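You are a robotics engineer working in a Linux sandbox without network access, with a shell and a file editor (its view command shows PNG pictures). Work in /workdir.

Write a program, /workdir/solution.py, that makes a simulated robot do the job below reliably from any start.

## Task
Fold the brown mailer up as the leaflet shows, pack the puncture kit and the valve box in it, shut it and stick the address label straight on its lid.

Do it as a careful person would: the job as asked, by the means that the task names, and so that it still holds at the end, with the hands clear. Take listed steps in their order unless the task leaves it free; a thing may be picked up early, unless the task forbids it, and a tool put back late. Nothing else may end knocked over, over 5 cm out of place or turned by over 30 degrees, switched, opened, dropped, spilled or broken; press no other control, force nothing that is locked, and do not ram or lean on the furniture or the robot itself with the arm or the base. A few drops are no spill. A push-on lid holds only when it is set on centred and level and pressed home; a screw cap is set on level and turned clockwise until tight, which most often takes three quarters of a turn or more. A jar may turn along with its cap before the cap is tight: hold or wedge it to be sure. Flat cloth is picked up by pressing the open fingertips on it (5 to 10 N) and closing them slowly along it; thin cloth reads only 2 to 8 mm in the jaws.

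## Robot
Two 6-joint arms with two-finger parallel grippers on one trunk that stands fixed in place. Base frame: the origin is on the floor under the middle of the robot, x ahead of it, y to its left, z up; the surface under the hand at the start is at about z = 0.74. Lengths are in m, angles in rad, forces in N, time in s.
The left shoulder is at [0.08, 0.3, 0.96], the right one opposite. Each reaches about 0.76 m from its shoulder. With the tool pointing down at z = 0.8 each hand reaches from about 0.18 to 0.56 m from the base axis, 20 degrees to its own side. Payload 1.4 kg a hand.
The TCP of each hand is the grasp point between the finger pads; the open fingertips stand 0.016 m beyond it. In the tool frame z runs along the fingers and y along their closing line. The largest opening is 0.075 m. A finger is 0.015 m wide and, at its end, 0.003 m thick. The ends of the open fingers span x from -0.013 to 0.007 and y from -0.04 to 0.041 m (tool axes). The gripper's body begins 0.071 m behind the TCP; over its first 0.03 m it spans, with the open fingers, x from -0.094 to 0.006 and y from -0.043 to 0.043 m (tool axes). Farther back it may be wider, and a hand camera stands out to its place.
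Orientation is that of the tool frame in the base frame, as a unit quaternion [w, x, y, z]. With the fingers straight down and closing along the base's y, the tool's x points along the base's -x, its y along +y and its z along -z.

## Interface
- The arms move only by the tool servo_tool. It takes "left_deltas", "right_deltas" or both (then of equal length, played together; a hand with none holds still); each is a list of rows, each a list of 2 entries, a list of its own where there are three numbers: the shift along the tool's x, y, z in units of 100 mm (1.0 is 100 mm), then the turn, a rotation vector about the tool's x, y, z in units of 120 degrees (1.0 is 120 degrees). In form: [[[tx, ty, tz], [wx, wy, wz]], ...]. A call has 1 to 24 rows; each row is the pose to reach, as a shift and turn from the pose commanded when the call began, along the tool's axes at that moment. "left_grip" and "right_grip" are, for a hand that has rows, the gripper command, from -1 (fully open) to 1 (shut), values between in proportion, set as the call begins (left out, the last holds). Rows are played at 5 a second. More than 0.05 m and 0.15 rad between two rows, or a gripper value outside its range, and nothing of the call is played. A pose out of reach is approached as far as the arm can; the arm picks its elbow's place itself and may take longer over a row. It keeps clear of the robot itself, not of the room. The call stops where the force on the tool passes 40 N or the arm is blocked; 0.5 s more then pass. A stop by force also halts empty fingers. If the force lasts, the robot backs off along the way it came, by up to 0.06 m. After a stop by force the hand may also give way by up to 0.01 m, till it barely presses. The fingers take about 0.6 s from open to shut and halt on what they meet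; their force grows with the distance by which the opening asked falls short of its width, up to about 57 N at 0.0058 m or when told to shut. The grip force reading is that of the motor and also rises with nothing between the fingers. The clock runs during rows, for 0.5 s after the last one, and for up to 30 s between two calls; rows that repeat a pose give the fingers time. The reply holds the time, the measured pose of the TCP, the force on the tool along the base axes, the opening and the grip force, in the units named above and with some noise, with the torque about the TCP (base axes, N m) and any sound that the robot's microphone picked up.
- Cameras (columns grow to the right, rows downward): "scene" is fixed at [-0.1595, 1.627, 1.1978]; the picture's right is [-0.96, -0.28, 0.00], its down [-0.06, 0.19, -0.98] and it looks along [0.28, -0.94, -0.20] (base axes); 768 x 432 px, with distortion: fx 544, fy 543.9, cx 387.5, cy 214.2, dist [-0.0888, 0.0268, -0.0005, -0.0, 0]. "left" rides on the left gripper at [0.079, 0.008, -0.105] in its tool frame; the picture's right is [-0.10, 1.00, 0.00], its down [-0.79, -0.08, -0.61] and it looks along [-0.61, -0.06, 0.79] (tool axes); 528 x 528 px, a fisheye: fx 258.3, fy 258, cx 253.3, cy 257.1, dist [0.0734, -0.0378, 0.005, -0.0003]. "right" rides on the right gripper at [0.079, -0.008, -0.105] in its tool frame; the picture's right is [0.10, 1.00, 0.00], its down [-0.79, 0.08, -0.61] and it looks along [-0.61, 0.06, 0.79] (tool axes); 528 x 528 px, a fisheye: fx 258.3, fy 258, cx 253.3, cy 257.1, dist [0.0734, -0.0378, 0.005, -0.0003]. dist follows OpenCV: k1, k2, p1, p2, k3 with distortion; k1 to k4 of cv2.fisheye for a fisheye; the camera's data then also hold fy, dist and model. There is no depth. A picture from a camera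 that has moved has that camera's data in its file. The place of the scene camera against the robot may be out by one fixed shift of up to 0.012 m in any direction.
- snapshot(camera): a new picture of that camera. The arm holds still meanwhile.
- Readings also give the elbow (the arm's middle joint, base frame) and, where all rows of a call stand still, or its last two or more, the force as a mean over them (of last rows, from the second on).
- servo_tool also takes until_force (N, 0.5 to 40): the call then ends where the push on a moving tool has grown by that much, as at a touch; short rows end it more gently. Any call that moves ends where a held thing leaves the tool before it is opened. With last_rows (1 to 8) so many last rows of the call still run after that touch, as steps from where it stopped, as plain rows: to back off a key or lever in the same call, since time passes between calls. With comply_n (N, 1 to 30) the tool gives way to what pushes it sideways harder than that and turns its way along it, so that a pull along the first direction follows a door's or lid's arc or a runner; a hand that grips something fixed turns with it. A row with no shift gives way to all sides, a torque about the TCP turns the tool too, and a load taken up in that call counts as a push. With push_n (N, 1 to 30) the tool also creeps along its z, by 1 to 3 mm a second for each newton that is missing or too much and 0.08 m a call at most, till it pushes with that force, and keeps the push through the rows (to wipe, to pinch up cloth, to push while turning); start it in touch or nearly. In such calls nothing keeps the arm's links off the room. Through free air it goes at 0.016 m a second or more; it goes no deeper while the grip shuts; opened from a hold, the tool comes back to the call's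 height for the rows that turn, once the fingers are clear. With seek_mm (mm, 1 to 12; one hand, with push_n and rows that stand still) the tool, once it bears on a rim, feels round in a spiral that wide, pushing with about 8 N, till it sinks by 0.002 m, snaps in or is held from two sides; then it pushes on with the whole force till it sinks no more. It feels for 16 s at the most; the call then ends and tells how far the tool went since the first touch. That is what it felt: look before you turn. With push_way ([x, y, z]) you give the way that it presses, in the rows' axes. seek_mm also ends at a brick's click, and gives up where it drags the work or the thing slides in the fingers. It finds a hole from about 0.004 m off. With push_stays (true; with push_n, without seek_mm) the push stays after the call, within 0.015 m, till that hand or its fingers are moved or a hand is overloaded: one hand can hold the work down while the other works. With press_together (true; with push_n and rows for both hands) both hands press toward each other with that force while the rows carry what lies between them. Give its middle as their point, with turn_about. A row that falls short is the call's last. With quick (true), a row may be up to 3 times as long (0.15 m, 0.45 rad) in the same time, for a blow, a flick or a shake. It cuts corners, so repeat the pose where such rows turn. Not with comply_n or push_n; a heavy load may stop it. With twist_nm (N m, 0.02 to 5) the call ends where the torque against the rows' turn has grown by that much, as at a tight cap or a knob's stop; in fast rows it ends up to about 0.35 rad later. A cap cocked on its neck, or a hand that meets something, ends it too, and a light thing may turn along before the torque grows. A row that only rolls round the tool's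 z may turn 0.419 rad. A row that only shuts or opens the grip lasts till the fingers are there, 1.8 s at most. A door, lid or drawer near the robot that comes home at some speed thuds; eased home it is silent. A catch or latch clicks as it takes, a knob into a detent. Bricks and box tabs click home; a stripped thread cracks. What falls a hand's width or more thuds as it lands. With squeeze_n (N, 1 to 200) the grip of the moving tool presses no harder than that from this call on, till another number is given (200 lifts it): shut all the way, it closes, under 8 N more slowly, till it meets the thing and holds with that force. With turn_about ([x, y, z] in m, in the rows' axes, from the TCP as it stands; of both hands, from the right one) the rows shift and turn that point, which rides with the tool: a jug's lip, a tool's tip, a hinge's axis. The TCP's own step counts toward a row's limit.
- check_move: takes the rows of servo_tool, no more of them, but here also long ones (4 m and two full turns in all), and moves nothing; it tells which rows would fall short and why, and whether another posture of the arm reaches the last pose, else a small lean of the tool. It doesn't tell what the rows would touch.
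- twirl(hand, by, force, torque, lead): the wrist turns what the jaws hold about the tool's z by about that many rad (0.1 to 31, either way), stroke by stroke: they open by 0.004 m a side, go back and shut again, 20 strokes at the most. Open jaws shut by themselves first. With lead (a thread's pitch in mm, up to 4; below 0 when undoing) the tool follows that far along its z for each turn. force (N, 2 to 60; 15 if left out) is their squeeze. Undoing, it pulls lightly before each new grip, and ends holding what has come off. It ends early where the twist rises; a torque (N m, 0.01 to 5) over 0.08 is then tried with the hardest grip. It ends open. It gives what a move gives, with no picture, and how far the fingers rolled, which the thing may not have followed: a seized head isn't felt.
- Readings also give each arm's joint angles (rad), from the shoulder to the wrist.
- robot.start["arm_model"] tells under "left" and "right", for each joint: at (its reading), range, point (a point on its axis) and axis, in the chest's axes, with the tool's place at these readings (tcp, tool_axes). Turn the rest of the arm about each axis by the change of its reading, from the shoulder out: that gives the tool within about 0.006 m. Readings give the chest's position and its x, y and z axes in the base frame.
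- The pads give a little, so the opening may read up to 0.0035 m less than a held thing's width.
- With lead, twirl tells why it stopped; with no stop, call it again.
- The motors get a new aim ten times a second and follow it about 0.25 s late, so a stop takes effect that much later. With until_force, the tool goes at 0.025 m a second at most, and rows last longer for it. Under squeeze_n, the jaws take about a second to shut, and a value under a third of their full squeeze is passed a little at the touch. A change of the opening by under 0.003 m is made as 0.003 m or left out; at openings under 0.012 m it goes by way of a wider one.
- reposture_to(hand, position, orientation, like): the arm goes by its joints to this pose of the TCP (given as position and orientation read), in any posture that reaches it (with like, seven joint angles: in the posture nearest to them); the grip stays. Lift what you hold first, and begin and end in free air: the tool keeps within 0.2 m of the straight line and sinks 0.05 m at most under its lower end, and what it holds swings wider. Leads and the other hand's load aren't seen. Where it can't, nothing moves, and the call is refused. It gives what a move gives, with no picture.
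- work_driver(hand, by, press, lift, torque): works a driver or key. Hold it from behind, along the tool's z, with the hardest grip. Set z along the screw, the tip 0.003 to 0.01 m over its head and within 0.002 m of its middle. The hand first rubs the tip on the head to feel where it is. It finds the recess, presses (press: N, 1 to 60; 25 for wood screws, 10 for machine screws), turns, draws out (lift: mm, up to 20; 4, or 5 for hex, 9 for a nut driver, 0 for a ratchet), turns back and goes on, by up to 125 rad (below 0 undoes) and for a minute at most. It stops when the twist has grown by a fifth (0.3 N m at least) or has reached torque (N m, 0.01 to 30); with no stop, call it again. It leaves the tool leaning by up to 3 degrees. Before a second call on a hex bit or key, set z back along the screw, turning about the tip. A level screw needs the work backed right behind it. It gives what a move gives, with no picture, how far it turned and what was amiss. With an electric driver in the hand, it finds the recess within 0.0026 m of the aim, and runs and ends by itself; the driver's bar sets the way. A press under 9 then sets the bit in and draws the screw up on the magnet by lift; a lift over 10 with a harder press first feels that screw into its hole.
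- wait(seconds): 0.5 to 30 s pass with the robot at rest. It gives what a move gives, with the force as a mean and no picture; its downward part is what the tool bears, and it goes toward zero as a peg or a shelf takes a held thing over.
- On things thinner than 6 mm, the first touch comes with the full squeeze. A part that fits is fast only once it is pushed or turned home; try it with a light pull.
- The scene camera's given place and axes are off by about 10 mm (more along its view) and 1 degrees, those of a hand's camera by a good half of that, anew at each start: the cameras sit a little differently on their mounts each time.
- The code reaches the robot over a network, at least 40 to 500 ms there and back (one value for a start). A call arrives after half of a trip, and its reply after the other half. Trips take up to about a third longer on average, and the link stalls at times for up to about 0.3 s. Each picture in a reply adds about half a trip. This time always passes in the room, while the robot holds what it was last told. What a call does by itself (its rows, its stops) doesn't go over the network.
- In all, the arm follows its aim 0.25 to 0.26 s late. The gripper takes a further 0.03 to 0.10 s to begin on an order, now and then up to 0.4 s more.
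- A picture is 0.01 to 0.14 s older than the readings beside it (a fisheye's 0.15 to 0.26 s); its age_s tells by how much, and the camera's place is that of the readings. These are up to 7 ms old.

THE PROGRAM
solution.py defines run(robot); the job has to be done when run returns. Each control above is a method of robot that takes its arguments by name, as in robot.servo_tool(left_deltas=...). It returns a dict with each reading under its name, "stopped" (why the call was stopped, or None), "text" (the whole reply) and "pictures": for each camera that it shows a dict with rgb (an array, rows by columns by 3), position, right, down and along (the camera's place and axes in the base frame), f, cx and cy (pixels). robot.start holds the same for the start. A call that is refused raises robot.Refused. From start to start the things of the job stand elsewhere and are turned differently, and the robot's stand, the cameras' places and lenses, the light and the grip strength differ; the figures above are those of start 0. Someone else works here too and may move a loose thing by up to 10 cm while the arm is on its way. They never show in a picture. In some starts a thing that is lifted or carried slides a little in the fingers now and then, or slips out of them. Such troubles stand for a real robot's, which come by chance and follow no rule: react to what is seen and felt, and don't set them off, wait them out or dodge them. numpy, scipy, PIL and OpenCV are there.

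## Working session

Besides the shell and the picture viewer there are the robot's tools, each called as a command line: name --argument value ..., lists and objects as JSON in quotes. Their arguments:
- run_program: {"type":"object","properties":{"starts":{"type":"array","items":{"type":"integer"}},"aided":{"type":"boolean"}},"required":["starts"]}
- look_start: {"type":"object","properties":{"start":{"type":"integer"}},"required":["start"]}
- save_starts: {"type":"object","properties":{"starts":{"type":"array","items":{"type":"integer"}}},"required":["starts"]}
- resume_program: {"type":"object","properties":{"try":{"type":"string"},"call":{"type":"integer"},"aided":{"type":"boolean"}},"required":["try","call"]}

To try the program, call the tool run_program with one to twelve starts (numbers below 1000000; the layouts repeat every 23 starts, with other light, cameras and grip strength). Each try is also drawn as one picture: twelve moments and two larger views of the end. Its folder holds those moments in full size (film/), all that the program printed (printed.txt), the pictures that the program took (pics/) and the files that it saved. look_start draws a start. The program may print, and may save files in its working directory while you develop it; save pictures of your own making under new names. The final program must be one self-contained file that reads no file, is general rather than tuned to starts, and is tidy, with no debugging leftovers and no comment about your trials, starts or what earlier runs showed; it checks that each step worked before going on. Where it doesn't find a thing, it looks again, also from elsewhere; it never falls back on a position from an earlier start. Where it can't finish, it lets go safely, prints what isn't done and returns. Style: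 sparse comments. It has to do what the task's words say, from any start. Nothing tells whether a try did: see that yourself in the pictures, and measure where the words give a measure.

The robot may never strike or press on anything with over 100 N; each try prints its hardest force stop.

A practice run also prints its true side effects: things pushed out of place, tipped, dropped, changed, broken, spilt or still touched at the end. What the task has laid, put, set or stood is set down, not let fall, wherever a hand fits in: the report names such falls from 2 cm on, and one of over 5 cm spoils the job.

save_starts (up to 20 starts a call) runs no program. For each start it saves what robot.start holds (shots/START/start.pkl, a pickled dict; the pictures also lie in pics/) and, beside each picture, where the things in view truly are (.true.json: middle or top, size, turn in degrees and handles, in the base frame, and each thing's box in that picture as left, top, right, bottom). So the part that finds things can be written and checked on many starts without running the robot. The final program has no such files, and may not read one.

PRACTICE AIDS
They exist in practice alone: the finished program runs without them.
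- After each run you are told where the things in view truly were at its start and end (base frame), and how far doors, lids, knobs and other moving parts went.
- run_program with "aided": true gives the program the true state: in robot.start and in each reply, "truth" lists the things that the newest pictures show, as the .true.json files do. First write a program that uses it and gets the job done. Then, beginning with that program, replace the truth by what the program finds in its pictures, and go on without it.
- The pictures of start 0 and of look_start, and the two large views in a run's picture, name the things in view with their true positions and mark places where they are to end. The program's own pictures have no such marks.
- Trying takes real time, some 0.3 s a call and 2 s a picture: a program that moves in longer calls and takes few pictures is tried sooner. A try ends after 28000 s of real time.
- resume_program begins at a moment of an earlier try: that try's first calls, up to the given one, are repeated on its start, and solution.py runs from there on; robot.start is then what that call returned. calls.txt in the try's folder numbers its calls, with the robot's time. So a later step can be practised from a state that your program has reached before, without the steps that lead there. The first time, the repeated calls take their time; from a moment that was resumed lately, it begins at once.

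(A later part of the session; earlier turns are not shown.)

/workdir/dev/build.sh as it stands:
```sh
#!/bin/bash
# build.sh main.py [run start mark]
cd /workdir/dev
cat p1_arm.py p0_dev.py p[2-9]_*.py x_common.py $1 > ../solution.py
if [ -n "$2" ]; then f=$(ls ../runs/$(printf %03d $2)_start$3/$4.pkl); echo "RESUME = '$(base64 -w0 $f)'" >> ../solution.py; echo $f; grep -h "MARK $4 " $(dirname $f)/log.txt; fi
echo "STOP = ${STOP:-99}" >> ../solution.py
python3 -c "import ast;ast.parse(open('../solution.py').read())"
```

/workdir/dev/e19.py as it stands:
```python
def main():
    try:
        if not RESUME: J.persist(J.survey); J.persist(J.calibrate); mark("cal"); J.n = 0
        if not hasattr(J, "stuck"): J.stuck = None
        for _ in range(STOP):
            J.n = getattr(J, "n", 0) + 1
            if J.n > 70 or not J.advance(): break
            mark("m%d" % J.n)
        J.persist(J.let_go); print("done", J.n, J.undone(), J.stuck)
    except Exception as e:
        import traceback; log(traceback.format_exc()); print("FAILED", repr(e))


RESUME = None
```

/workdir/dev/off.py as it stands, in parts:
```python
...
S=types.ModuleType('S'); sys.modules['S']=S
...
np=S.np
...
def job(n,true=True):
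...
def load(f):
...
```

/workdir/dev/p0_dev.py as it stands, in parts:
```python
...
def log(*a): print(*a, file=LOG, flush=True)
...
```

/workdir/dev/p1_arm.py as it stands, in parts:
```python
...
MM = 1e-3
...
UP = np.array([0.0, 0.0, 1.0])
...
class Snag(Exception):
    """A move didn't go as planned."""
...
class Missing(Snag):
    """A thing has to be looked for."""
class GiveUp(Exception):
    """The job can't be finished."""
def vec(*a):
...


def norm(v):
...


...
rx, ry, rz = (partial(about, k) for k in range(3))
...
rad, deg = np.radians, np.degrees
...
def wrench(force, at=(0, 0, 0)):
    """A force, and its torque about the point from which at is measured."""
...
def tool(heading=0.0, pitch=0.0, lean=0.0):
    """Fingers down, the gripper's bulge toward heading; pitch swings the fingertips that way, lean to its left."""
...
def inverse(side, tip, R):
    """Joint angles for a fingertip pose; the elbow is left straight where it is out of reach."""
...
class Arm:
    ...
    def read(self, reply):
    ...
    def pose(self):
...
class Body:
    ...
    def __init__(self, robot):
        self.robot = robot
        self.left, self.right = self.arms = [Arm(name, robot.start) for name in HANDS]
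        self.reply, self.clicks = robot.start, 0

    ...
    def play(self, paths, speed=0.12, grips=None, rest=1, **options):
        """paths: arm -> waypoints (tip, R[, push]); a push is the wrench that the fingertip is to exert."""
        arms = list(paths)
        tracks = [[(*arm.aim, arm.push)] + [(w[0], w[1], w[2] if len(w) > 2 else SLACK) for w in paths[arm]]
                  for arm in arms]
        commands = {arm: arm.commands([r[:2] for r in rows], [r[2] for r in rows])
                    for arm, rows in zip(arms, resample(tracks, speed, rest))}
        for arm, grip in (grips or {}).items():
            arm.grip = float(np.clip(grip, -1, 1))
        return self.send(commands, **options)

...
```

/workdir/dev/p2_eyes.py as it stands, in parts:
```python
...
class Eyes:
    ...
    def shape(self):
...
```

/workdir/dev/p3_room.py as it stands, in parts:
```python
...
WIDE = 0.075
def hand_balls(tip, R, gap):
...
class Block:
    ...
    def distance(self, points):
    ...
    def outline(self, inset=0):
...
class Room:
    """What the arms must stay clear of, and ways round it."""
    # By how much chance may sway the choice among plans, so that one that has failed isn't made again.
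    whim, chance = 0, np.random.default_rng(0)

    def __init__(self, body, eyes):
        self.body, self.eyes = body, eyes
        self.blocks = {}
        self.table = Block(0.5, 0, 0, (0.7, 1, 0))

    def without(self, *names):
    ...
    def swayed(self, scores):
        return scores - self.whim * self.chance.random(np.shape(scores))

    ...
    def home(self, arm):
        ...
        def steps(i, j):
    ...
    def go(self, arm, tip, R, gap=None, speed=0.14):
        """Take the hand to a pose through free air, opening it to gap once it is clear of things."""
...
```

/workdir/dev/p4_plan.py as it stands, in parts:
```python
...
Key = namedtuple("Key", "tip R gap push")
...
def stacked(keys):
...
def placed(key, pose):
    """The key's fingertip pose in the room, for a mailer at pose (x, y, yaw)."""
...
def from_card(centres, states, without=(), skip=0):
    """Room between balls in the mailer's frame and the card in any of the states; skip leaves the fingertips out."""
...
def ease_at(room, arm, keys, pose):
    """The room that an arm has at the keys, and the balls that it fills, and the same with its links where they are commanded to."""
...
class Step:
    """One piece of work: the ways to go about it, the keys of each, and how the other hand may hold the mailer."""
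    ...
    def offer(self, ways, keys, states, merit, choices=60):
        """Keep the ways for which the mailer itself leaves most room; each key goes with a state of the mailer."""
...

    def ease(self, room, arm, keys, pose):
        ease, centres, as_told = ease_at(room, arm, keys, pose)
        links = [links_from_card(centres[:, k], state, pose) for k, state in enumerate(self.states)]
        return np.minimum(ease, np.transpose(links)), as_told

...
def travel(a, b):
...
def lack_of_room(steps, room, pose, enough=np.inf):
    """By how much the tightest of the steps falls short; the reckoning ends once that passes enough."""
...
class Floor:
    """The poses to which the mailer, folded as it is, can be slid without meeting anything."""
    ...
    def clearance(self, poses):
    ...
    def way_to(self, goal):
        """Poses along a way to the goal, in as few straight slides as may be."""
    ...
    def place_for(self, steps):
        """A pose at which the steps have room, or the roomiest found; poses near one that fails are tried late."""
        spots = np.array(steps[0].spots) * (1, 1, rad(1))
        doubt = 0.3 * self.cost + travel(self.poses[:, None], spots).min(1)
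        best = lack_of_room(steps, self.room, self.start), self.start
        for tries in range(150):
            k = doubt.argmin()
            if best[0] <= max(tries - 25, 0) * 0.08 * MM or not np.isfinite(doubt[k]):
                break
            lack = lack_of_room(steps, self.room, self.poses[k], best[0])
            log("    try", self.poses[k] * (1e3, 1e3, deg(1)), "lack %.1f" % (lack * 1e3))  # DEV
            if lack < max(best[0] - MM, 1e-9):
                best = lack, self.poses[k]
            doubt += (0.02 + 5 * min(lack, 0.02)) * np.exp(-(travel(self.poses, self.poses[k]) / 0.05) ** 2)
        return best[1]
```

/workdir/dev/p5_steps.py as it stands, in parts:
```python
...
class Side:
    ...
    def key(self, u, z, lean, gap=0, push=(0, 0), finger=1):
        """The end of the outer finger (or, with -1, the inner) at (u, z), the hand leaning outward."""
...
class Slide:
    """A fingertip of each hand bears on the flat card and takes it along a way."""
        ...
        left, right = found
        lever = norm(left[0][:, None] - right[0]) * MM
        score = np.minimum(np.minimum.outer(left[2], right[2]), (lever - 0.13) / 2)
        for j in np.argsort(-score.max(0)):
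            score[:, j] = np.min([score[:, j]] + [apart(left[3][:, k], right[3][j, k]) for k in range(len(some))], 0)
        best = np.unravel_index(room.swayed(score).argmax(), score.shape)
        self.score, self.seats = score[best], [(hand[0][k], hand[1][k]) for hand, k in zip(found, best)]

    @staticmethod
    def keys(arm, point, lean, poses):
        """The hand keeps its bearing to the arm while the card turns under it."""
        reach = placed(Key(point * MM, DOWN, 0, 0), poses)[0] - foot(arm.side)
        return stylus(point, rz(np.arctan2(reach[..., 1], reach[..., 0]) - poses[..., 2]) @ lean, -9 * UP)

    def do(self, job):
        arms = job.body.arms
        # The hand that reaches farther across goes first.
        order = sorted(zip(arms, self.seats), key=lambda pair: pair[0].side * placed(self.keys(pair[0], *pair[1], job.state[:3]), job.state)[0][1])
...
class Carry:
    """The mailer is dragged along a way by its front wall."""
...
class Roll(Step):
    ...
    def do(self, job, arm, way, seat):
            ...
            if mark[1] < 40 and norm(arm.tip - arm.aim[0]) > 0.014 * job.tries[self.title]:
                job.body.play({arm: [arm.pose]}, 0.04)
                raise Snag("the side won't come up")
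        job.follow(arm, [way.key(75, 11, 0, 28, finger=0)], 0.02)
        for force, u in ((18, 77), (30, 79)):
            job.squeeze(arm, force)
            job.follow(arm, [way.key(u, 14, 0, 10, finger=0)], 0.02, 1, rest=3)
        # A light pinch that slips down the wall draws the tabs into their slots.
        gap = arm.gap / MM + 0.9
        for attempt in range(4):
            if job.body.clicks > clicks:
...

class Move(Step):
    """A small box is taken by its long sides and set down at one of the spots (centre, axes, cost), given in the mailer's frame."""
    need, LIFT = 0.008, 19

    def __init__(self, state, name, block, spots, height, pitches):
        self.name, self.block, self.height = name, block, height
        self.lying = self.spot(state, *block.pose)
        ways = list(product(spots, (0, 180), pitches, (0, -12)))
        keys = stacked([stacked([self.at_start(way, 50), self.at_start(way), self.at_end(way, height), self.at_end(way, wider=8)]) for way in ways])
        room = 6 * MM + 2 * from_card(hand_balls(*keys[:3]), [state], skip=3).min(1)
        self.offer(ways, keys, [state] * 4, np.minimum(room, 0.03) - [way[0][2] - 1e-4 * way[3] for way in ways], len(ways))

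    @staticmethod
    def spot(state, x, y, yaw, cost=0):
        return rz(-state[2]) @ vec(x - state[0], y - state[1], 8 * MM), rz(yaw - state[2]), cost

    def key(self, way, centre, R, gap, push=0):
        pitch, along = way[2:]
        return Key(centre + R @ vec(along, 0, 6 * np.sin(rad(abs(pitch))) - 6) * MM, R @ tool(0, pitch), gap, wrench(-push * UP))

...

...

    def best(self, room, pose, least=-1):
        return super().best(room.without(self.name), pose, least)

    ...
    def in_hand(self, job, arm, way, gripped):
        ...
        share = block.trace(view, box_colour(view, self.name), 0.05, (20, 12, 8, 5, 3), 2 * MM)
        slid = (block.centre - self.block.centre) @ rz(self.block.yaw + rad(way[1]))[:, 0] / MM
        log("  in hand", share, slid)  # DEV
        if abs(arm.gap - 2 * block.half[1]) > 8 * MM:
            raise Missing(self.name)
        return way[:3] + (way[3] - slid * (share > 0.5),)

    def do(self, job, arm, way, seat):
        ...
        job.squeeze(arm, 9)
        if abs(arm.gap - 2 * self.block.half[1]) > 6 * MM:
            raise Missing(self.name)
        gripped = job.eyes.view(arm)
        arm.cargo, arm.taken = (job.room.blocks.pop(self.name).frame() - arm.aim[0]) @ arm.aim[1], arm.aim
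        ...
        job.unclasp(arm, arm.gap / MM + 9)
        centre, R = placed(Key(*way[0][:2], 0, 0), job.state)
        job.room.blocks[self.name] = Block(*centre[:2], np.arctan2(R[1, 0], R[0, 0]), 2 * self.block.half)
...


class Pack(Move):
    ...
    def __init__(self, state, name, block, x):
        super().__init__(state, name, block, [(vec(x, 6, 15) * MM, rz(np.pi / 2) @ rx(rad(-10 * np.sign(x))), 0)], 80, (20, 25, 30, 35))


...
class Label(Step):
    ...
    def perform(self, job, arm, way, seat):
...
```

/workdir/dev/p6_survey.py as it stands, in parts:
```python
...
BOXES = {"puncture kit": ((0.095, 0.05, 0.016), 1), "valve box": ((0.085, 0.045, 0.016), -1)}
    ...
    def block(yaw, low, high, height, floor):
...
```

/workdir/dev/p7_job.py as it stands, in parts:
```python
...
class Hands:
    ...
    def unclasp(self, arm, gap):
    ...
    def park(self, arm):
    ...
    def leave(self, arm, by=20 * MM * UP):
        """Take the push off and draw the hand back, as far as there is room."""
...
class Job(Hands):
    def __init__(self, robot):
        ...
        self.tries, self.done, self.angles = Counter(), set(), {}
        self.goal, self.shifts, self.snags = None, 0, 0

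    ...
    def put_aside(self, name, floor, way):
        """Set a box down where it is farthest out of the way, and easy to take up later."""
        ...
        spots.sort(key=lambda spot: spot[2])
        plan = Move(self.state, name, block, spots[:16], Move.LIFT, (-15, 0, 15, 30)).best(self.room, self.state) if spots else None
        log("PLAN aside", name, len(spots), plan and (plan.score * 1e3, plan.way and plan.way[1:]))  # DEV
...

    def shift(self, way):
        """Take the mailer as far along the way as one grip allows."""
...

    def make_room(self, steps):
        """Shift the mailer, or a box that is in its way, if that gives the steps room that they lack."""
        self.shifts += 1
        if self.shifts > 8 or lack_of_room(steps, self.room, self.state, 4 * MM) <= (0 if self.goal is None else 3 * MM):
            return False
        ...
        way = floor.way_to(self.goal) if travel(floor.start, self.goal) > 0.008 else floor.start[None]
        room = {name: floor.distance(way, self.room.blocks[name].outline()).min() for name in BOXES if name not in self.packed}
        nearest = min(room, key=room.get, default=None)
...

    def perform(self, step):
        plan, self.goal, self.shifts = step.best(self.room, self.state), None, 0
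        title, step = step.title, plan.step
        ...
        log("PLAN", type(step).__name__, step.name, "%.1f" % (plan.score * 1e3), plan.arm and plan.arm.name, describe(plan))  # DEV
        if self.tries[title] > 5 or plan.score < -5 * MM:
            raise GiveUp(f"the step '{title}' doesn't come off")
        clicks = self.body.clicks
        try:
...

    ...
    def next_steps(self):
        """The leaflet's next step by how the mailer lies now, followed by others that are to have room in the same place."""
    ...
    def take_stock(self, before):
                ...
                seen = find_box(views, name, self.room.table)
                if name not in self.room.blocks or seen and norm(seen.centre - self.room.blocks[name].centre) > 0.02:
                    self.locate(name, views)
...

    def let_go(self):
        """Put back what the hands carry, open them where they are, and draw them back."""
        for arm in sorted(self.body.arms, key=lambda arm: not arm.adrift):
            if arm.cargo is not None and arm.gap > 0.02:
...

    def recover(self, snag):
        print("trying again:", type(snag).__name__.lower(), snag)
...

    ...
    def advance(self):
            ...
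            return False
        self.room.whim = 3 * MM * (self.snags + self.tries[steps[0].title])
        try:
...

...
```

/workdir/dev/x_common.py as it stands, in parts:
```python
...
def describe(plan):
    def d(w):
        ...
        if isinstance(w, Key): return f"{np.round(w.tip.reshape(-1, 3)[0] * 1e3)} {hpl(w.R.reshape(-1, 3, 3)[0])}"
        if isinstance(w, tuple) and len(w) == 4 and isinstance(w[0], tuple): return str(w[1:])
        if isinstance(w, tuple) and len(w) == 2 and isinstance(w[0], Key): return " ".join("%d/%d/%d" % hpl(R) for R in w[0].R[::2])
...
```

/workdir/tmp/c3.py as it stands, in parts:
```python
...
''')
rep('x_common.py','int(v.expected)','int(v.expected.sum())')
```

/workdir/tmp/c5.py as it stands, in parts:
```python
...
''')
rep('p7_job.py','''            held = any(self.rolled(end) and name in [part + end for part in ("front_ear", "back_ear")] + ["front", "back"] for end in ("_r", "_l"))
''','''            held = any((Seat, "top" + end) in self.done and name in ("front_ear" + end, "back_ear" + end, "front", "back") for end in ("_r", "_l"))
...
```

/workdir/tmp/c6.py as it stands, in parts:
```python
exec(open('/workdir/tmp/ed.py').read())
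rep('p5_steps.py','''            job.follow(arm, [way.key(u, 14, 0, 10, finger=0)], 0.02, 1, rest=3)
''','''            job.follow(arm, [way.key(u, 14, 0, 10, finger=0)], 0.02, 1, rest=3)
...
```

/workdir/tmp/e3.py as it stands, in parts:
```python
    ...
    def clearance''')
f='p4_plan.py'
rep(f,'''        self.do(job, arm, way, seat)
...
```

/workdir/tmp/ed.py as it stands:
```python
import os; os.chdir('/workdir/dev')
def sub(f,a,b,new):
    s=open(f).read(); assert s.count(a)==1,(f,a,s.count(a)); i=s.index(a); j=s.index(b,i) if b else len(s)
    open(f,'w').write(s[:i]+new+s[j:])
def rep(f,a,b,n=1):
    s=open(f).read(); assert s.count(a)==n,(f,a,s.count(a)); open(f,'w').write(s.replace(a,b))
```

```bash
cd /workdir/dev; cat > /workdir/tmp/e1.py <<'EOF'
exec(open('/workdir/tmp/ed.py').read())
f='p5_steps.py'
sub(f,'    need, LIFT = 0.008, 19\n','    @staticmethod\n    def spot','''    need, LIFT = 0.008, 19
    # The hand's pitch, how far off the box's middle it grips (mm), and by how much its jaws are askew.
    PLAIN, AWKWARD = list(product((-15, 0, 15, 30), (0, -12), [0])), list(product((-30, -15, 0, 15), (-22, 0, 22), (-20, 0, 20)))

    def __init__(self, state, name, block, spots, height, grips):
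        self.name, self.block, self.height = name, block, height
        self.lying = self.spot(state, *block.pose)
        ways = [Grip(spot, flip, *grip) for spot, flip, grip in product(spots, (0, 180), grips)]
        keys = stacked([stacked([self.at_start(way, 50), self.at_start(way), self.at_end(way, height), self.at_end(way, wider=8)]) for way in ways])
        room = 6 * MM + 2 * from_card(hand_balls(*keys[:3]), [state], skip=3).min(1)
        costs = [way.spot[2] + 1e-4 * abs(way.along) + 4e-4 * abs(way.skew) for way in ways]
        self.offer(ways, keys, [state] * 4, np.minimum(room, 0.03) - costs, len(ways))

''')
rep(f,'class Move(Step):','Grip = namedtuple("Grip", "spot flip pitch along skew")\n\n\nclass Move(Step):')
sub(f,'        pitch, along = way[2:]\n','    def best(self, room, pose, least=-1):\n        return super().best(room.without','''        tip = centre + R @ vec(way.along, 0, 6 * np.sin(rad(abs(way.pitch))) - 6) * MM
        return Key(tip, R @ tool(way.skew, way.pitch), gap, wrench(-push * UP))

    def at_start(self, way, lift=0):
        return self.key(way, self.lying[0] + lift * MM * UP, self.lying[1] @ rz(rad(way.flip)), WIDE)

    def at_end(self, way, lift=0, wider=0, push=0):
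        centre, R, _ = way.spot
        return self.key(way, centre + lift * MM * (UP - R[:, 0] / 5), R, 2 * self.block.half[1] + wider * MM, push)

    def frames(self, pose):
        """Wherever the mailer might be put, the box stays where it is."""
        return np.array([self.states[0][:3]] * 2 + [pose[:3]] * 2)

''')
rep(f,'rad(way[1]))[:, 0] / MM','rad(way.flip))[:, 0] / MM')
rep(f,'''        if abs(arm.gap - 2 * block.half[1]) > 8 * MM:
            raise Missing(self.name)
        return way[:3] + (way[3] - slid * (share > 0.5),)
''','''        self.check_grip(arm, way)
        return way._replace(along=way.along - slid * (share > 0.5))

    def check_grip(self, arm, way):
        if not -7 < (arm.gap - 2 * self.block.half[1]) / MM < 7 + abs(way.skew) / 2:
            raise Missing(self.name)
''')
rep(f,'''        if abs(arm.gap - 2 * self.block.half[1]) > 6 * MM:
            raise Missing(self.name)
''','''        self.check_grip(arm, way)
''')
rep(f,'placed(Key(*way[0][:2], 0, 0), job.state)','placed(Key(*way.spot[:2], 0, 0), job.state)')
rep(f,'''        super().__init__(state, name, block, [(vec(x, 6, 15) * MM, rz(np.pi / 2) @ rx(rad(-10 * np.sign(x))), 0)], 80, (20, 25, 30, 35))''',
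'''        spot = vec(x, 6, 15) * MM, rz(np.pi / 2) @ rx(rad(-10 * np.sign(x))), 0
        super().__init__(state, name, block, [spot], 80, product((20, 25, 30, 35), (0, -12), [0]))''')
rep(f,'gap = arm.gap / MM + 0.9','gap = arm.gap / MM + 0.6')
f='p4_plan.py'
rep(f,'''    def ease(self, room, arm, keys, pose):
        ease, centres, as_told = ease_at(room, arm, keys, pose)''','''    def frames(self, pose):
        return pose

    def ease(self, room, arm, keys, pose):
        ease, centres, as_told = ease_at(room, arm, keys, self.frames(pose))''')
rep(f,'''        doubt = 0.3 * self.cost + travel(self.poses[:, None], spots).min(1)
        best = lack_of_room(steps, self.room, self.start), self.start
''','''        doubt = 0.3 * self.cost + travel(self.poses[:, None], spots).min(1) + 8 * self.room.whim * self.room.chance.random(len(self.cost))
        best = lack_of_room(steps, self.room, self.start) - 2 * MM, self.start
''')
f='p7_job.py'
sub(f,'        plan = Move(self.state, name, block, spots[:16]','    def shift(self','''        for grips in (Move.PLAIN, Move.AWKWARD) if spots else ():
            plan = Move(self.state, name, block, spots[:16], Move.LIFT, grips).best(self.room, self.state)
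            log("PLAN aside", name, len(spots), "%.1f" % (plan.score * 1e3), plan.way and plan.way[1:])  # DEV
            if plan.score > (6 if grips is Move.PLAIN else -3) * MM:
                plan.step.perform(self, *plan[2:])
                return True
        return False

''')
sub(f,'        self.shifts += 1\n','        room = {name: floor.distance','''        step, (title, goal) = steps[0], self.goal
        self.shifts += 1
        if self.shifts > 8 or lack_of_room(steps, self.room, self.state, 5 * MM) <= (4 if title == step.title else 2) * MM:
            return False
        floor = Floor(self.room.without(*BOXES), self.state)
        if title != step.title or travel(floor.start, goal) < 0.008:
            goal = floor.place_for(steps)
        if isinstance(step, Pack) and lack_of_room(steps, floor.room, goal) > 4 * MM:
            return self.put_aside(step.name, floor, floor.start[None])
        self.goal = step.title, goal
        way = floor.way_to(goal) if travel(floor.start, goal) > 0.008 else floor.start[None]
''')
rep(f,'''        plan, self.goal, self.shifts = step.best(self.room, self.state), None, 0''','''        plan, self.goal, self.shifts = step.best(self.room, self.state), (None, None), 0''')
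rep(f,'self.goal, self.shifts, self.snags = None, 0, 0','self.goal, self.shifts, self.snags = (None, None), 0, 0')
rep(f,'''        if self.tries[title] > 5 or plan.score < -5 * MM:
            raise GiveUp(f"the step '{title}' doesn't come off")
''','''        if self.tries[title] > 6:
            raise GiveUp(f"the step '{title}' doesn't come off")
        if plan.score + self.room.whim / 2 < -5 * MM:
            raise Snag(f"no room for the step '{title}'")
''')
rep(f,'norm(seen.centre - self.room.blocks[name].centre) > 0.02','norm(seen.centre - self.room.blocks[name].centre) > 0.008')
sub(f,'        for arm in sorted(self.body.arms, key=lambda arm: not arm.adrift):','    def recover','''        for arm in sorted(self.body.arms, key=lambda arm: arm not in self.body.busy):
            if arm.cargo is not None and arm.gap > 0.02:
                tip, R = arm.taken
                self.room.go(arm, tip + 0.02 * UP, R)
                self.body.play({arm: [(tip, R, wrench(-2 * UP))]}, 0.03)
                self.unclasp(arm, 75)
            if norm(arm.aim[0] - self.room.home(arm)[0]) > 0.02:
                gap, holding = arm.gap / MM, MM < arm.gap < 0.02 or arm.cargo is not None
                self.unclasp(arm, gap + 20 * holding)
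                if holding or self.room.clearance(arm, inverse(arm.side, *arm.aim), arm.gap) < 0.01:
                    self.leave(arm, -(0.065 if gap > 1 else 0.035) * arm.aim[1][:, 2])
            self.park(arm)

''')
f='p1_arm.py'
rep(f,'self.reply, self.clicks = robot.start, 0','self.reply, self.clicks, self.busy = robot.start, 0, []')
rep(f,'        arms = list(paths)\n','        arms = self.busy = list(paths)\n')
rep('x_common.py','isinstance(w, tuple) and len(w) == 4 and isinstance(w[0], tuple)','isinstance(w, Grip)')
EOF
python3 /workdir/tmp/e1.py; sed -n '/^class Crease/,$p' p5_steps.py
```

```text
class Crease(Pinch):
    """The tuck flap is pinched and swung forward, with a push back that spares the lid's crease."""
    spots = [(0.4, 0.03, -120), (0.4, -0.03, -60)]

    def __init__(self, state, angle):
        self.name, self.wall, self.squeeze, self.after = "tuck", None, 30, {"lid": 0, "tuck": spring_back(angle) + 6}
        self.marks = np.linspace(deg(state[[2 + INDEX["lid"], 2 + INDEX["tuck"]]]), (-3, angle), 6)
        ways = list(product([(x, 256) for x in (-20, 0, 20)], (1, -1), range(-40, 41, 10)))
        states = [state] + [bent(state, lid=lid, tuck=tuck) for lid, tuck in self.marks[1::2]]
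        keys = stacked([stacked([self.at(way, state, 40, 36)] + [self.at(way, s) for s in states[1:]]) for way in ways])
        centres = hand_balls(*keys[:3])
        room = np.min([from_card(centres[:, k], [s], ["tuck"], skip=3) for k, s in enumerate(states)], 0)
        self.offer(ways, keys, states, 2 * room - 1e-4 * np.abs([way[2] for way in ways]))
        self.hold = on_side_wall(states)

    def do(self, job, arm, way, seat):
        self.grip(job, arm, way)
        keys = [self.at(way, bent(job.state, lid=lid, tuck=tuck))._replace(push=wrench((0, 1.2, -1.5))) for lid, tuck in self.marks]
        for key in keys[1:]:
            job.follow(arm, [key], 0.05, 1)
        job.dwell(3)
        job.eyes.expect(6, **self.after)
        job.follow(arm, keys[-2:-1], 0.05, 1)
        self.release(job, arm, way)


class Shut(Step):
    """A fingertip turns the tuck flap down; the jaws close on it and the lid as on a wedge, take that into the mailer, and press the lid home."""
    name, after = "lid", {"lid": 88, "tuck": 90}
    HINGE, LID, SHANK, TUCK = vec(-61.5, 56.5), 119.7, 33, 120
    # While the wedge is let go: the lid's angle, the hand's lean, the jaws' gap and the force on the lid.
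    HOME = ((76, 27, 40, 3), (79, 13, 48, 3), (83, 0, 58, 4), (91, 0, 68, 8))
    need, spots = 0.012, [(0.38, 0.03, -95), (0.4, 0.18, -140), (0.4, -0.15, -40)]

    def __init__(self, state):
        self.rest = lid, tuck = deg(state[2 + np.array([INDEX["lid"], INDEX["tuck"]])])
        self.marks = [(lid + np.clip(45 - lid, 0, 16) * t ** 0.5, tuck + t * (self.TUCK - tuck)) for t in (0.2, 0.45, 0.7, 0.95)]
        ways, marks = sides(-90, (-25, 0, 25), range(-30, 41, 10)), [self.rest, self.marks[-1], (55, self.TUCK), (74, self.TUCK), (90, 92)]
        keys = stacked([stacked([self.on_tuck(way, *self.rest, 14), self.on_tuck(way, *marks[1]), self.wedge(way, 55),
                                 self.wedge(way, 74), self.on_lid(way, *self.HOME[-1])]) for way in ways])
        centres, states = hand_balls(*keys[:3]), [bent(state, lid=lid, tuck=tuck) for lid, tuck in marks]
        room = np.min([from_card(centres[:, k], [state], skip=8) for k, state in enumerate(states)], 0)
        self.offer(ways, keys, states, np.minimum(2 * room - 0.012, ENOUGH) - 1e-4 * np.abs([way.pitch for way in ways]))
        self.hold = on_side_wall(states)

    def lean(self, lid):
        return lid + self.TUCK / 2 - 90

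    def on_tuck(self, way, lid, tuck, off=0):
        """The force is the one that bends both creases so far from their rest."""
        shank = self.SHANK * polar(90 - lid - tuck) + (CARD / 2 + off) * polar(180 - lid - tuck)
        levers = np.array([self.LID * polar(90 - lid) + shank, shank])
        push = np.linalg.solve(levers[:, ::-1] * (1, -1), (185, 170) * np.minimum((vec(lid, tuck) - self.rest) / (18, 48), 1))
        return way.key(*self.HINGE + levers[0], self.lean(self.marks[-1][0]), 46, push)

    def wedge(self, way, lid):
        lever = self.LID * polar(90 - lid) - self.SHANK * polar(90 - self.lean(lid))
        return way.key(*self.HINGE + lever, self.lean(lid), 34, (0, -230 / max(lever[0], 55)), 0)

    def on_lid(self, way, lid, lean, gap, force):
        return way.key(*self.HINGE + (self.LID - self.SHANK - 4) * polar(90 - lid) + CARD / 2 * polar(180 - lid), lean, gap, (0, -force), -1)

    def tuck_in(self, job, arm, way):
        job.follow(arm, [self.on_tuck(way, *self.rest)], 0.02)
        for mark in self.marks:
            job.follow(arm, [self.on_tuck(way, *mark)], 0.03)
        job.squeeze(arm, 10, 34)
        job.eyes.moved(5 * MM, 3)
        for lid in np.linspace(self.marks[-1][0], 74, 7):
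            job.follow(arm, [self.wedge(way, lid)], 0.04)
            if norm(arm.tip - arm.aim[0]) > 0.022:
                job.body.play({arm: [arm.pose]}, 0.04)
                raise Snag("the lid won't go down")
        for mark in self.HOME:
            job.follow(arm, [self.on_lid(way, *mark)], 0.03, squeeze_n=200)
        job.dwell(5)

    def do(self, job, arm, way, seat):
        job.approach(arm, self.on_tuck(way, *self.rest, 14))
        try:
            self.tuck_in(job, arm, way)
        finally:
            job.unclasp(arm, 75)
            job.leave(arm, -0.06 * arm.aim[1][:, 2])


class Dab(Step):
    """Both fingertips press on the shut lid, at one place after another."""
    after = {"lid": 90}

    def __init__(self, state, name, points, force, gap):
        self.name, self.points, self.force, self.gap = name, points, force, gap
        ways = [tool(heading, pitch) for heading, pitch in product((90, -90), (-15, 0, 15, 30))]
        keys = stacked([stacked([self.at(R, points[0], 25), self.at(R, points[-1], 0, force)]) for R in ways])
        self.offer(ways, keys, [state] * 2, ENOUGH - 0.01 * (1 + keys.R[:, 0, 2, 2]))

    def at(self, R, point, lift, force=0):
        return stylus((*point, TOP + lift), R, -force * UP)._replace(gap=self.gap * MM)

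    def do(self, job, arm, way, seat):
        job.approach(arm, self.at(way, self.points[0], 25))
        for point in self.points:
            job.follow(arm, [self.at(way, point, lift, force) for lift, force in ((9, 0), (0, 0), (0, self.force))], 0.03, rest=3)
            if point is self.points[-1]:
                job.dwell(10)
            job.follow(arm, [self.at(way, point, lift) for lift in (0, 9)], 0.04)
        job.leave(arm)


class Label(Step):
    """The label's free end is lifted on one finger and pinched; it is peeled off and laid down from its far end."""
    name, ACROSS, FAR, FREE = "label", 18, -58.5, 96

    def __init__(self, state, label):
        self.label, self.state = label, state
        self.hold = Press([state], [(self.ACROSS + x, y) for x in (-20, 0) for y in (5, 20)], 10, TOP)

    def at_feeder(self, way, u, z, gap=0):
        key, turn = way[0].key(u, z, way[1], gap), rz(self.label.yaw - self.state[2])
        origin = rz(-self.state[2]) @ (self.label.centre - vec(*self.state[:2], TABLE)) - 0.075 * UP
        return key._replace(tip=origin + turn @ key.tip, R=turn @ key.R)

    def at_lid(self, way, slope, lift=0, back=0, gap=0):
        """The hand with the label's far end on the lid and its chord at this slope."""
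        bend = rad(90 - way[2] - slope)
        u, z = vec(self.FAR + back, TOP + lift) + self.FREE * (1 - 0.09 * bend ** 2) * polar(slope)
        key = way[0].key(u, z, way[2], gap)
        return key._replace(tip=key.tip + vec(self.ACROSS * MM, 0, 0))

    def best(self, room, pose, least=-1):
        self.state = np.r_[pose[:3], self.state[3:]]
        ways = list(product(sides(-90, (0,), (-30, -20, -10, 0, 10, 20, 30)), (22, 30), (35, 45)))
        keys = stacked([stacked([self.at_feeder(way, 55, 63, 36), self.at_feeder(way, 0, 190), self.at_lid(way, 55), self.at_lid(way, 8)]) for way in ways])
        self.offer(ways, keys, [self.state] * 4, ENOUGH + 1e-4 * np.array([lean + laying - 75 - abs(side.pitch) for side, lean, laying in ways]))
        return super().best(room.without("feeder"), pose, least)

    def sight(self, job, arm):
        view = job.eyes.view(arm)
        share = self.label.trace(view, view.glow, 0.2, height_sd=4 * MM)
        log("  label", share, self.label.centre * 1e3, deg(self.label.yaw))  # DEV
        if share < 0.5:
            raise Missing("label")
        self.state = job.state

    def peel(self, job, arm, way):
        self.state = job.state
        job.room.go(arm, *placed(self.at_feeder(way, 68, 110, 36), self.state), 36 * MM)
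        self.sight(job, arm)
        job.follow(arm, [self.at_feeder(way, 66, 85, 36)], 0.03)
        job.body.settle(arm)
        self.sight(job, arm)
        job.follow(arm, [self.at_feeder(way, 63, 66, 36), self.at_feeder(way, 55, 63, 36)], 0.02)
        job.body.settle(arm, within=MM)
        job.follow(arm, [self.at_feeder(way, 50, 70, 36), self.at_feeder(way, 44, 84, 36)], 0.02)
        job.squeeze(arm, 10)
        job.follow(arm, [self.at_feeder(way, u, z) for u, z in ((28, 105), (15, 135), (0, 165), (0, 190))], 0.04, 1)
        arm.cargo = vec(*product((-0.038, 0, 0.038), [0], (0.02, 0.06, 0.1))) @ ry(rad(way[0].pitch))
        peek(); job.eyes.view(arm); log(TRUTH["address label"])  # DEV

    def lay(self, job, arm, way):
        slope = 90 - way[2] + 8
        job.bring(arm, self.at_lid(way, slope, 40), 0.08)
        job.follow(arm, [self.at_lid(way, slope, 8)], 0.03, 1)
        job.body.settle(arm, within=MM)
        job.follow(arm, [self.at_lid(way, angle) for angle in (slope, 45, 35, 25, 15, 8)], 0.03, 1)
        peek(); job.eyes.view(arm); log(TRUTH["address label"])  # DEV

    def perform(self, job, arm, way, seat):
        holder = job.room.other(arm)
        job.park(holder)
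        self.peel(job, arm, way)
        self.lay(job, arm, way)
        self.hold.take(job, holder, seat)
        job.unclasp(arm, 16)
        job.follow(arm, [self.at_lid(way, 8, 0, back, 16) for back in (0, 50)], 0.02)
        job.park(arm)
        self.hold.release(job, holder, seat)
```

```bash
cd /workdir/dev; cat > /workdir/tmp/e2.py <<'EOF'
exec(open('/workdir/tmp/ed.py').read())
f='p7_job.py'
sub(f,'        if isinstance(step, Pack) and lack_of_room','    def perform(self, step)','''        self.goal = step.title, goal
        way = floor.way_to(goal) if travel(floor.start, goal) > 0.008 else floor.start[None]
        gaps = {name: floor.distance(way, self.room.blocks[name].outline()).min() for name in BOXES if name not in self.packed}
        lack, without_boxes = (lack_of_room(steps, room, way[-1]) for room in (self.room, floor.room))
        reach = 0.07 if lack > max(without_boxes, 0) + 3 * MM else 0.02 if len(way) > 1 else 0
        in_the_way = [name for name in sorted(gaps, key=gaps.get) if gaps[name] < reach]
        if not in_the_way and isinstance(step, Pack) and lack > 4 * MM:
            in_the_way, self.goal = list(gaps), (None, None)
        if in_the_way:
            return any(self.put_aside(name, floor, way) for name in in_the_way)
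        return len(way) > 1 and self.shift(way)

''')
EOF
python3 /workdir/tmp/e2.py; ./build.sh e19.py; cat > /workdir/tmp/t8.py <<'EOF'
exec(open('/workdir/dev/off.py').read())
S.log=lambda *a: print(*a) if str(a[0]).startswith('PLAN') else None
S.Step.perform=lambda self,job,*a: print('perform',self.title,a[0].name, np.round(S.placed(S.Key(*a[1].spot[:2],0,0),job.state)[0]*1e3))
S.Slide.do=S.Carry.do=lambda s,j: print('shift')
for s,m in ((0,'cal'),(13,'m18'),(13,'m19'),(14,'m18'),(14,'m19'),(1,'m17')):
    J=load(f'/workdir/runs/079_start{s}/{m}.pkl')[1]; S.J,S.B,S.E=J,J.body,J.eyes
    J.goal=None,None; t=time.time()
    steps=J.next_steps(); print('==',s,m,steps[0].title)
    print(J.make_room(steps), J.goal, '%.1fs'%(time.time()-t))
EOF
python3 /workdir/tmp/t8.py
```

```text
== 0 cal prise front
PLAN aside puncture kit 53 -1.0 (180, -15, 0, 0)
PLAN aside puncture kit 53 15.0 (0, -30, -22, -20)
perform move puncture kit left [355. 500. 748.]
True ('prise front', array([ 0.4,  0.2, -0.8])) 20.0s
== 13 m18 pack puncture kit
PLAN aside puncture kit 72 -15.1 (180, -15, 0, 0)
PLAN aside puncture kit 72 16.6 (180, -30, 0, 20)
perform move puncture kit left [380. 375. 748.]
True (None, None) 4.0s
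== 13 m19 pack puncture kit
PLAN aside puncture kit 83 -14.2 (180, -15, 0, 0)
PLAN aside puncture kit 83 18.9 (180, -30, 0, -20)
perform move puncture kit left [380. 375. 748.]
True (None, None) 4.3s
== 14 m18 pack puncture kit
PLAN aside puncture kit 68 25.0 (0, -15, 0, 0)
perform move puncture kit left [355. 525. 748.]
True (None, None) 3.2s
== 14 m19 pack puncture kit
PLAN aside puncture kit 73 25.0 (0, -15, 0, 0)
perform move puncture kit left [355. 525. 748.]
True (None, None) 3.3s
== 1 m17 roll inner_r
PLAN Carry 30.0 [417.9  38.7 -90.5] [420. 160. -90.] 17 17
shift
True ('roll inner_r', array([ 0.4,  0.2, -1.6])) 1.1s
```

```bash
cd /workdir/dev; cat > /workdir/tmp/e3.py <<'EOF'
exec(open('/workdir/tmp/ed.py').read())
rep('p3_room.py','return scores - self.whim * self.chance.random(np.shape(scores))','return scores - np.maximum(scores, 0) * self.whim * self.chance.random(np.shape(scores))')
rep('p3_room.py','# By how much chance may sway the choice among plans','# By what share chance may sway the choice among plans')
rep('p4_plan.py','8 * self.room.whim * self.room.chance.random(len(self.cost))','0.15 * self.room.whim * self.room.chance.random(len(self.cost))')
rep('p7_job.py','if plan.score + self.room.whim / 2 < -5 * MM:','if plan.score < -5 * MM:')
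rep('p7_job.py','self.room.whim = 3 * MM * (self.snags + self.tries[steps[0].title])','self.room.whim = min(0.15 * (self.snags + self.tries[steps[0].title]), 0.9)')
EOF
python3 /workdir/tmp/e3.py; ./build.sh e19.py; python3 /workdir/tmp/t8.py | tail -5; cp -r /workdir/dev /workdir/dev_bak13
```

```text
True (None, None) 3.0s
== 1 m17 roll inner_r
PLAN Carry 30.0 [417.9  38.7 -90.5] [420. 160. -90.] 17 17
shift
True ('roll inner_r', array([ 0.4,  0.2, -1.6])) 1.1s
```

run_program --starts '[0,1,4,13,14,15,16,17,18,19]' --aided true

```text
start 0: the program ran to its end; ended at 3152 s after 1237 calls; force stops 0; side effects: none; picture: runs/080_start0/film.png
truly, at the start (base frame, m): brown mailer middle [0.346, 0.094, 0.741], turned -104.0 degrees; puncture kit middle [0.233, 0.359, 0.748], turned 91.0 degrees; brown mailer inside top [0.35, 0.093, 0.743], turned -104.0 degrees; valve box middle [0.433, 0.349, 0.748], turned -11.0 degrees; address label middle [0.428, -0.119, 0.815], turned -107.0 degrees; brown mailer right wall top middle [0.31, -0.044, 0.741], turned to 0.0 degrees (shut 90.0, open 0.0); brown mailer right outer wall middle [0.318, -0.014, 0.741], turned to 0.0 degrees (shut 90.0, open 0.0); brown mailer right front ear middle [0.234, 0.012, 0.741], turned to -0.0 degrees (shut 90.0, open 0.0); brown mailer right inner wall middle [0.303, -0.073, 0.741], turned to 0.0 degrees (shut 90.0, open 0.0); brown mailer left inner wall middle [0.389, 0.26, 0.741], turned to 0.0 degrees (shut 90.0, open 0.0); brown mailer left wall top middle [0.381, 0.231, 0.741], turned to 0.0 degrees (shut 90.0, open 0.0); brown mailer left front ear middle [0.288, 0.219, 0.741], turned to -0.0 degrees (shut 90.0, open 0.0); brown mailer left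 outer wall middle [0.374, 0.201, 0.741], turned to 0.0 degrees (shut 90.0, open 0.0); brown mailer right back ear middle [0.404, -0.032, 0.741], turned to 0.0 degrees (shut 90.0, open 0.0); brown mailer front wall middle [0.26, 0.116, 0.741], turned to 0.0 degrees (shut 90.0, open 0.0); brown mailer left back ear middle [0.458, 0.175, 0.741], turned to 0.0 degrees (shut 90.0, open 0.0)
truly, at the end (base frame, m): brown mailer middle [0.333, 0.116, 0.741], turned -123.0 degrees; brown mailer inside top [0.337, 0.114, 0.743], turned -123.0 degrees; address label middle [0.345, 0.087, 0.797], turned -123.0 degrees; brown mailer left wall top middle [0.376, 0.184, 0.797], turned to 86.5 degrees (shut 90.0, open 0.0); brown mailer left outer wall middle [0.378, 0.187, 0.769], turned to 89.5 degrees (shut 90.0, open 0.0); brown mailer front wall middle [0.281, 0.149, 0.769], turned to 89.7 degrees (shut 90.0, open 0.0); brown mailer left inner wall middle [0.374, 0.181, 0.77], turned to 92.8 degrees (shut 90.0, open 0.0); brown mailer tuck flap middle [0.284, 0.148, 0.768], turned to 88.2 degrees (shut 90.0, open 0.0); brown mailer lid middle [0.334, 0.116, 0.794], turned to 91.4 degrees (shut 90.0, open 0.0); brown mailer right wall top middle [0.29, 0.049, 0.796], turned to 92.6 degrees (shut 90.0, open 0.0); brown mailer right front ear middle [0.261, 0.067, 0.768], turned to 89.5 degrees (shut 90.0, open 0.0); label feeder middle [0.453, -0.127, 0.777], turned -107.0 degrees; brown mailer right lid wing middle [0.295, 0.056, 0.774], turned to 91.9 degrees (shut 90.0, open 0.0); brown mailer back wall middle [0.385, 0.083, 0.769], turned to 90.7 degrees (shut 90.0, open 0.0); brown mailer right inner wall middle [0.292, 0.052, 0.769], turned to 86.7 degrees (shut 90.0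, open 0.0); brown mailer right outer wall middle [0.288, 0.046, 0.769], turned to 89.5 degrees (shut 90.0, open 0.0)
truly, parts that move: brown mailer right wall top turns from 90 (shut) to 0 (open) degrees: 0 at the start, 0 to 98.4 on the way, 92.6 at the end; brown mailer right outer wall turns from 90 (shut) to 0 (open) degrees: 0 at the start, 0 to 90.5 on the way, 89.5 at the end; brown mailer right front ear turns from 90 (shut) to 0 (open) degrees: -0 at the start, -4.2 to 160.7 on the way, 89.5 at the end; brown mailer right inner wall turns from 90 (shut) to 0 (open) degrees: 0 at the start, 0 to 106.8 on the way, 86.7 at the end; brown mailer left inner wall turns from 90 (shut) to 0 (open) degrees: 0 at the start, 0 to 110.2 on the way, 92.8 at the end; brown mailer left wall top turns from 90 (shut) to 0 (open) degrees: 0 at the start, 0 to 99.3 on the way, 86.5 at the end; brown mailer left front ear turns from 90 (shut) to 0 (open) degrees: -0 at the start, -4.2 to 152.8 on the way, 89.5 at the end; brown mailer left outer wall turns from 90 (shut) to 0 (open) degrees: 0 at the start, 0 to 90.5 on the way, 89.5 at the end
trying again: moved puncture kit
trying again: snag the left hand can't reach [0.5 0.4 0.8]
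trying again: snag the left hand can't reach [0.5 0.4 0.8]
trying again: snag the left hand can't reach [0.5 0.4 0.8]
trying again: snag the left hand can't reach [0.5 0.4 0.8]
trying again: snag the left hand can't reach [0.5 0.4 0.8]
trying again: snag the left hand can't reach [0.5 0.4 0.8]
trying again: snag the left hand can't reach [0.5 0.4 0.8]
trying again: snag the left hand can't reach [0.5 0.4 0.8]
trying again: missing valve box
done 49 [] [19.3 26.  -0. ]

start 1: the program ran to its end; ended at 2378 s after 908 calls; force stops 0; side effects: none; picture: runs/080_start1/film.png
truly, at the start (base frame, m): brown mailer middle [0.332, -0.006, 0.741], turned -65.0 degrees; puncture kit middle [0.219, 0.388, 0.748], turned 50.0 degrees; brown mailer inside top [0.336, -0.005, 0.743], turned -65.0 degrees; valve box middle [0.376, 0.34, 0.748], turned 1.0 degrees; address label middle [0.356, -0.282, 0.815], turned -78.0 degrees; brown mailer right front ear middle [0.299, -0.141, 0.741], turned to -0.0 degrees (shut 90.0, open 0.0); brown mailer right outer wall middle [0.38, -0.107, 0.741], turned to 0.0 degrees (shut 90.0, open 0.0); brown mailer right wall top middle [0.393, -0.135, 0.741], turned to 0.0 degrees (shut 90.0, open 0.0); brown mailer front wall middle [0.252, -0.044, 0.741], turned to 0.0 degrees (shut 90.0, open 0.0); brown mailer right inner wall middle [0.406, -0.162, 0.741], turned to 0.0 degrees (shut 90.0, open 0.0); brown mailer right back ear middle [0.458, -0.066, 0.741], turned to 0.0 degrees (shut 90.0, open 0.0); label feeder middle [0.381, -0.276, 0.777], turned -78.0 degrees; brown mailer back wall middle [0.413, 0.032, 0.741], turned to -0.0 degrees (shut 90.0, open 0.0); brown mailer left front ear middle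 [0.207, 0.053, 0.741], turned to -0.0 degrees (shut 90.0, open 0.0); brown mailer left outer wall middle [0.285, 0.094, 0.741], turned to 0.0 degrees (shut 90.0, open 0.0); brown mailer left inner wall middle [0.259, 0.149, 0.741], turned to 0.0 degrees (shut 90.0, open 0.0)
truly, at the end (base frame, m): brown mailer inside top [0.408, 0.021, 0.743], turned -98.0 degrees; address label middle [0.401, 0.004, 0.796], turned -98.0 degrees; label feeder middle [0.381, -0.276, 0.777], turned -78.0 degrees; brown mailer left wall top middle [0.415, 0.101, 0.797], turned to 88.2 degrees (shut 90.0, open 0.0); brown mailer left front ear middle [0.381, 0.106, 0.768], turned to 89.5 degrees (shut 90.0, open 0.0); brown mailer left outer wall middle [0.416, 0.105, 0.769], turned to 89.5 degrees (shut 90.0, open 0.0); brown mailer left inner wall middle [0.415, 0.098, 0.77], turned to 91.0 degrees (shut 90.0, open 0.0); brown mailer left lid wing middle [0.414, 0.092, 0.774], turned to 94.1 degrees (shut 90.0, open 0.0); brown mailer right wall top middle [0.392, -0.057, 0.796], turned to 92.6 degrees (shut 90.0, open 0.0); brown mailer right outer wall middle [0.392, -0.061, 0.769], turned to 89.5 degrees (shut 90.0, open 0.0); brown mailer right inner wall middle [0.393, -0.054, 0.769], turned to 86.7 degrees (shut 90.0, open 0.0); brown mailer right lid wing middle [0.393, -0.047, 0.774], turned to 97.5 degrees (shut 90.0, open 0.0); brown mailer front wall middle [0.343, 0.031, 0.769], turned to 89.4 degrees (shut 90.0, open 0.0); brown mailer tuck flap middle [0.346, 0.03, 0.768], turned to 88.4 degrees (shut 90.0, open 0.0); brown mailer lid middle [0.404, 0.022, 0.794], turned to 91.2 degrees (shut 90.0, open 0.0); brown mailer back wall middle [0.464, 0.013, 0.769], turned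 to 91.0 degrees (shut 90.0, open 0.0)
truly, parts that move: brown mailer right front ear turns from 90 (shut) to 0 (open) degrees: -0 at the start, -8.8 to 153.2 on the way, 89.5 at the end; brown mailer right outer wall turns from 90 (shut) to 0 (open) degrees: 0 at the start, 0 to 90.5 on the way, 89.5 at the end; brown mailer right wall top turns from 90 (shut) to 0 (open) degrees: 0 at the start, 0 to 99.7 on the way, 92.6 at the end; brown mailer front wall turns from 90 (shut) to 0 (open) degrees: 0 at the start, 0 to 138.8 on the way, 89.4 at the end; brown mailer right inner wall turns from 90 (shut) to 0 (open) degrees: 0 at the start, 0 to 107.7 on the way, 86.7 at the end; brown mailer right back ear turns from 90 (shut) to 0 (open) degrees: 0 at the start, -68.8 to 154.2 on the way, 89.5 at the end; brown mailer back wall turns from 90 (shut) to 0 (open) degrees: -0 at the start, -0 to 159.3 on the way, 91 at the end; brown mailer left front ear turns from 90 (shut) to 0 (open) degrees: -0 at the start, -8.8 to 153.2 on the way, 89.5 at the end
done 34 [] [17.4 -1.5  0. ]

start 4: the program ran to its end; ended at 2091 s after 879 calls; force stops 0; side effects: none; picture: runs/080_start4/film.png
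truly, at the start (base frame, m): brown mailer middle [0.343, 0.023, 0.741], turned -61.0 degrees; puncture kit middle [0.251, 0.323, 0.748], turned 49.0 degrees; brown mailer inside top [0.347, 0.025, 0.743], turned -61.0 degrees; valve box middle [0.397, 0.271, 0.748], turned -140.0 degrees; address label middle [0.462, -0.26, 0.815], turned -76.0 degrees; brown mailer right front ear middle [0.318, -0.113, 0.741], turned to -0.0 degrees (shut 90.0, open 0.0); brown mailer right outer wall middle [0.397, -0.074, 0.741], turned to 0.0 degrees (shut 90.0, open 0.0); brown mailer left back ear middle [0.368, 0.159, 0.741], turned to 0.0 degrees (shut 90.0, open 0.0); brown mailer left inner wall middle [0.26, 0.174, 0.741], turned to 0.0 degrees (shut 90.0, open 0.0); brown mailer right wall top middle [0.412, -0.101, 0.741], turned to 0.0 degrees (shut 90.0, open 0.0); brown mailer left wall top middle [0.275, 0.147, 0.741], turned to 0.0 degrees (shut 90.0, open 0.0); brown mailer front wall middle [0.266, -0.02, 0.741], turned to 0.0 degrees (shut 90.0, open 0.0); brown mailer left outer wall middle [0.29, 0.12, 0.741], turned to 0.0 degrees (shut 90.0, open 0.0); brown mailer right inner wall middle [0.426, -0.128, 0.741], turned to 0.0 degrees (shut 90.0, open 0.0); brown mailer left lid wing middle [0.455, 0.19, 0.741], turned to 0.0 degrees (shut 90.0, open 0.0); brown mailer right back ear middle [0.472, -0.028, 0.741], turned to 0.0 degrees (shut 90.0, open 0.0)
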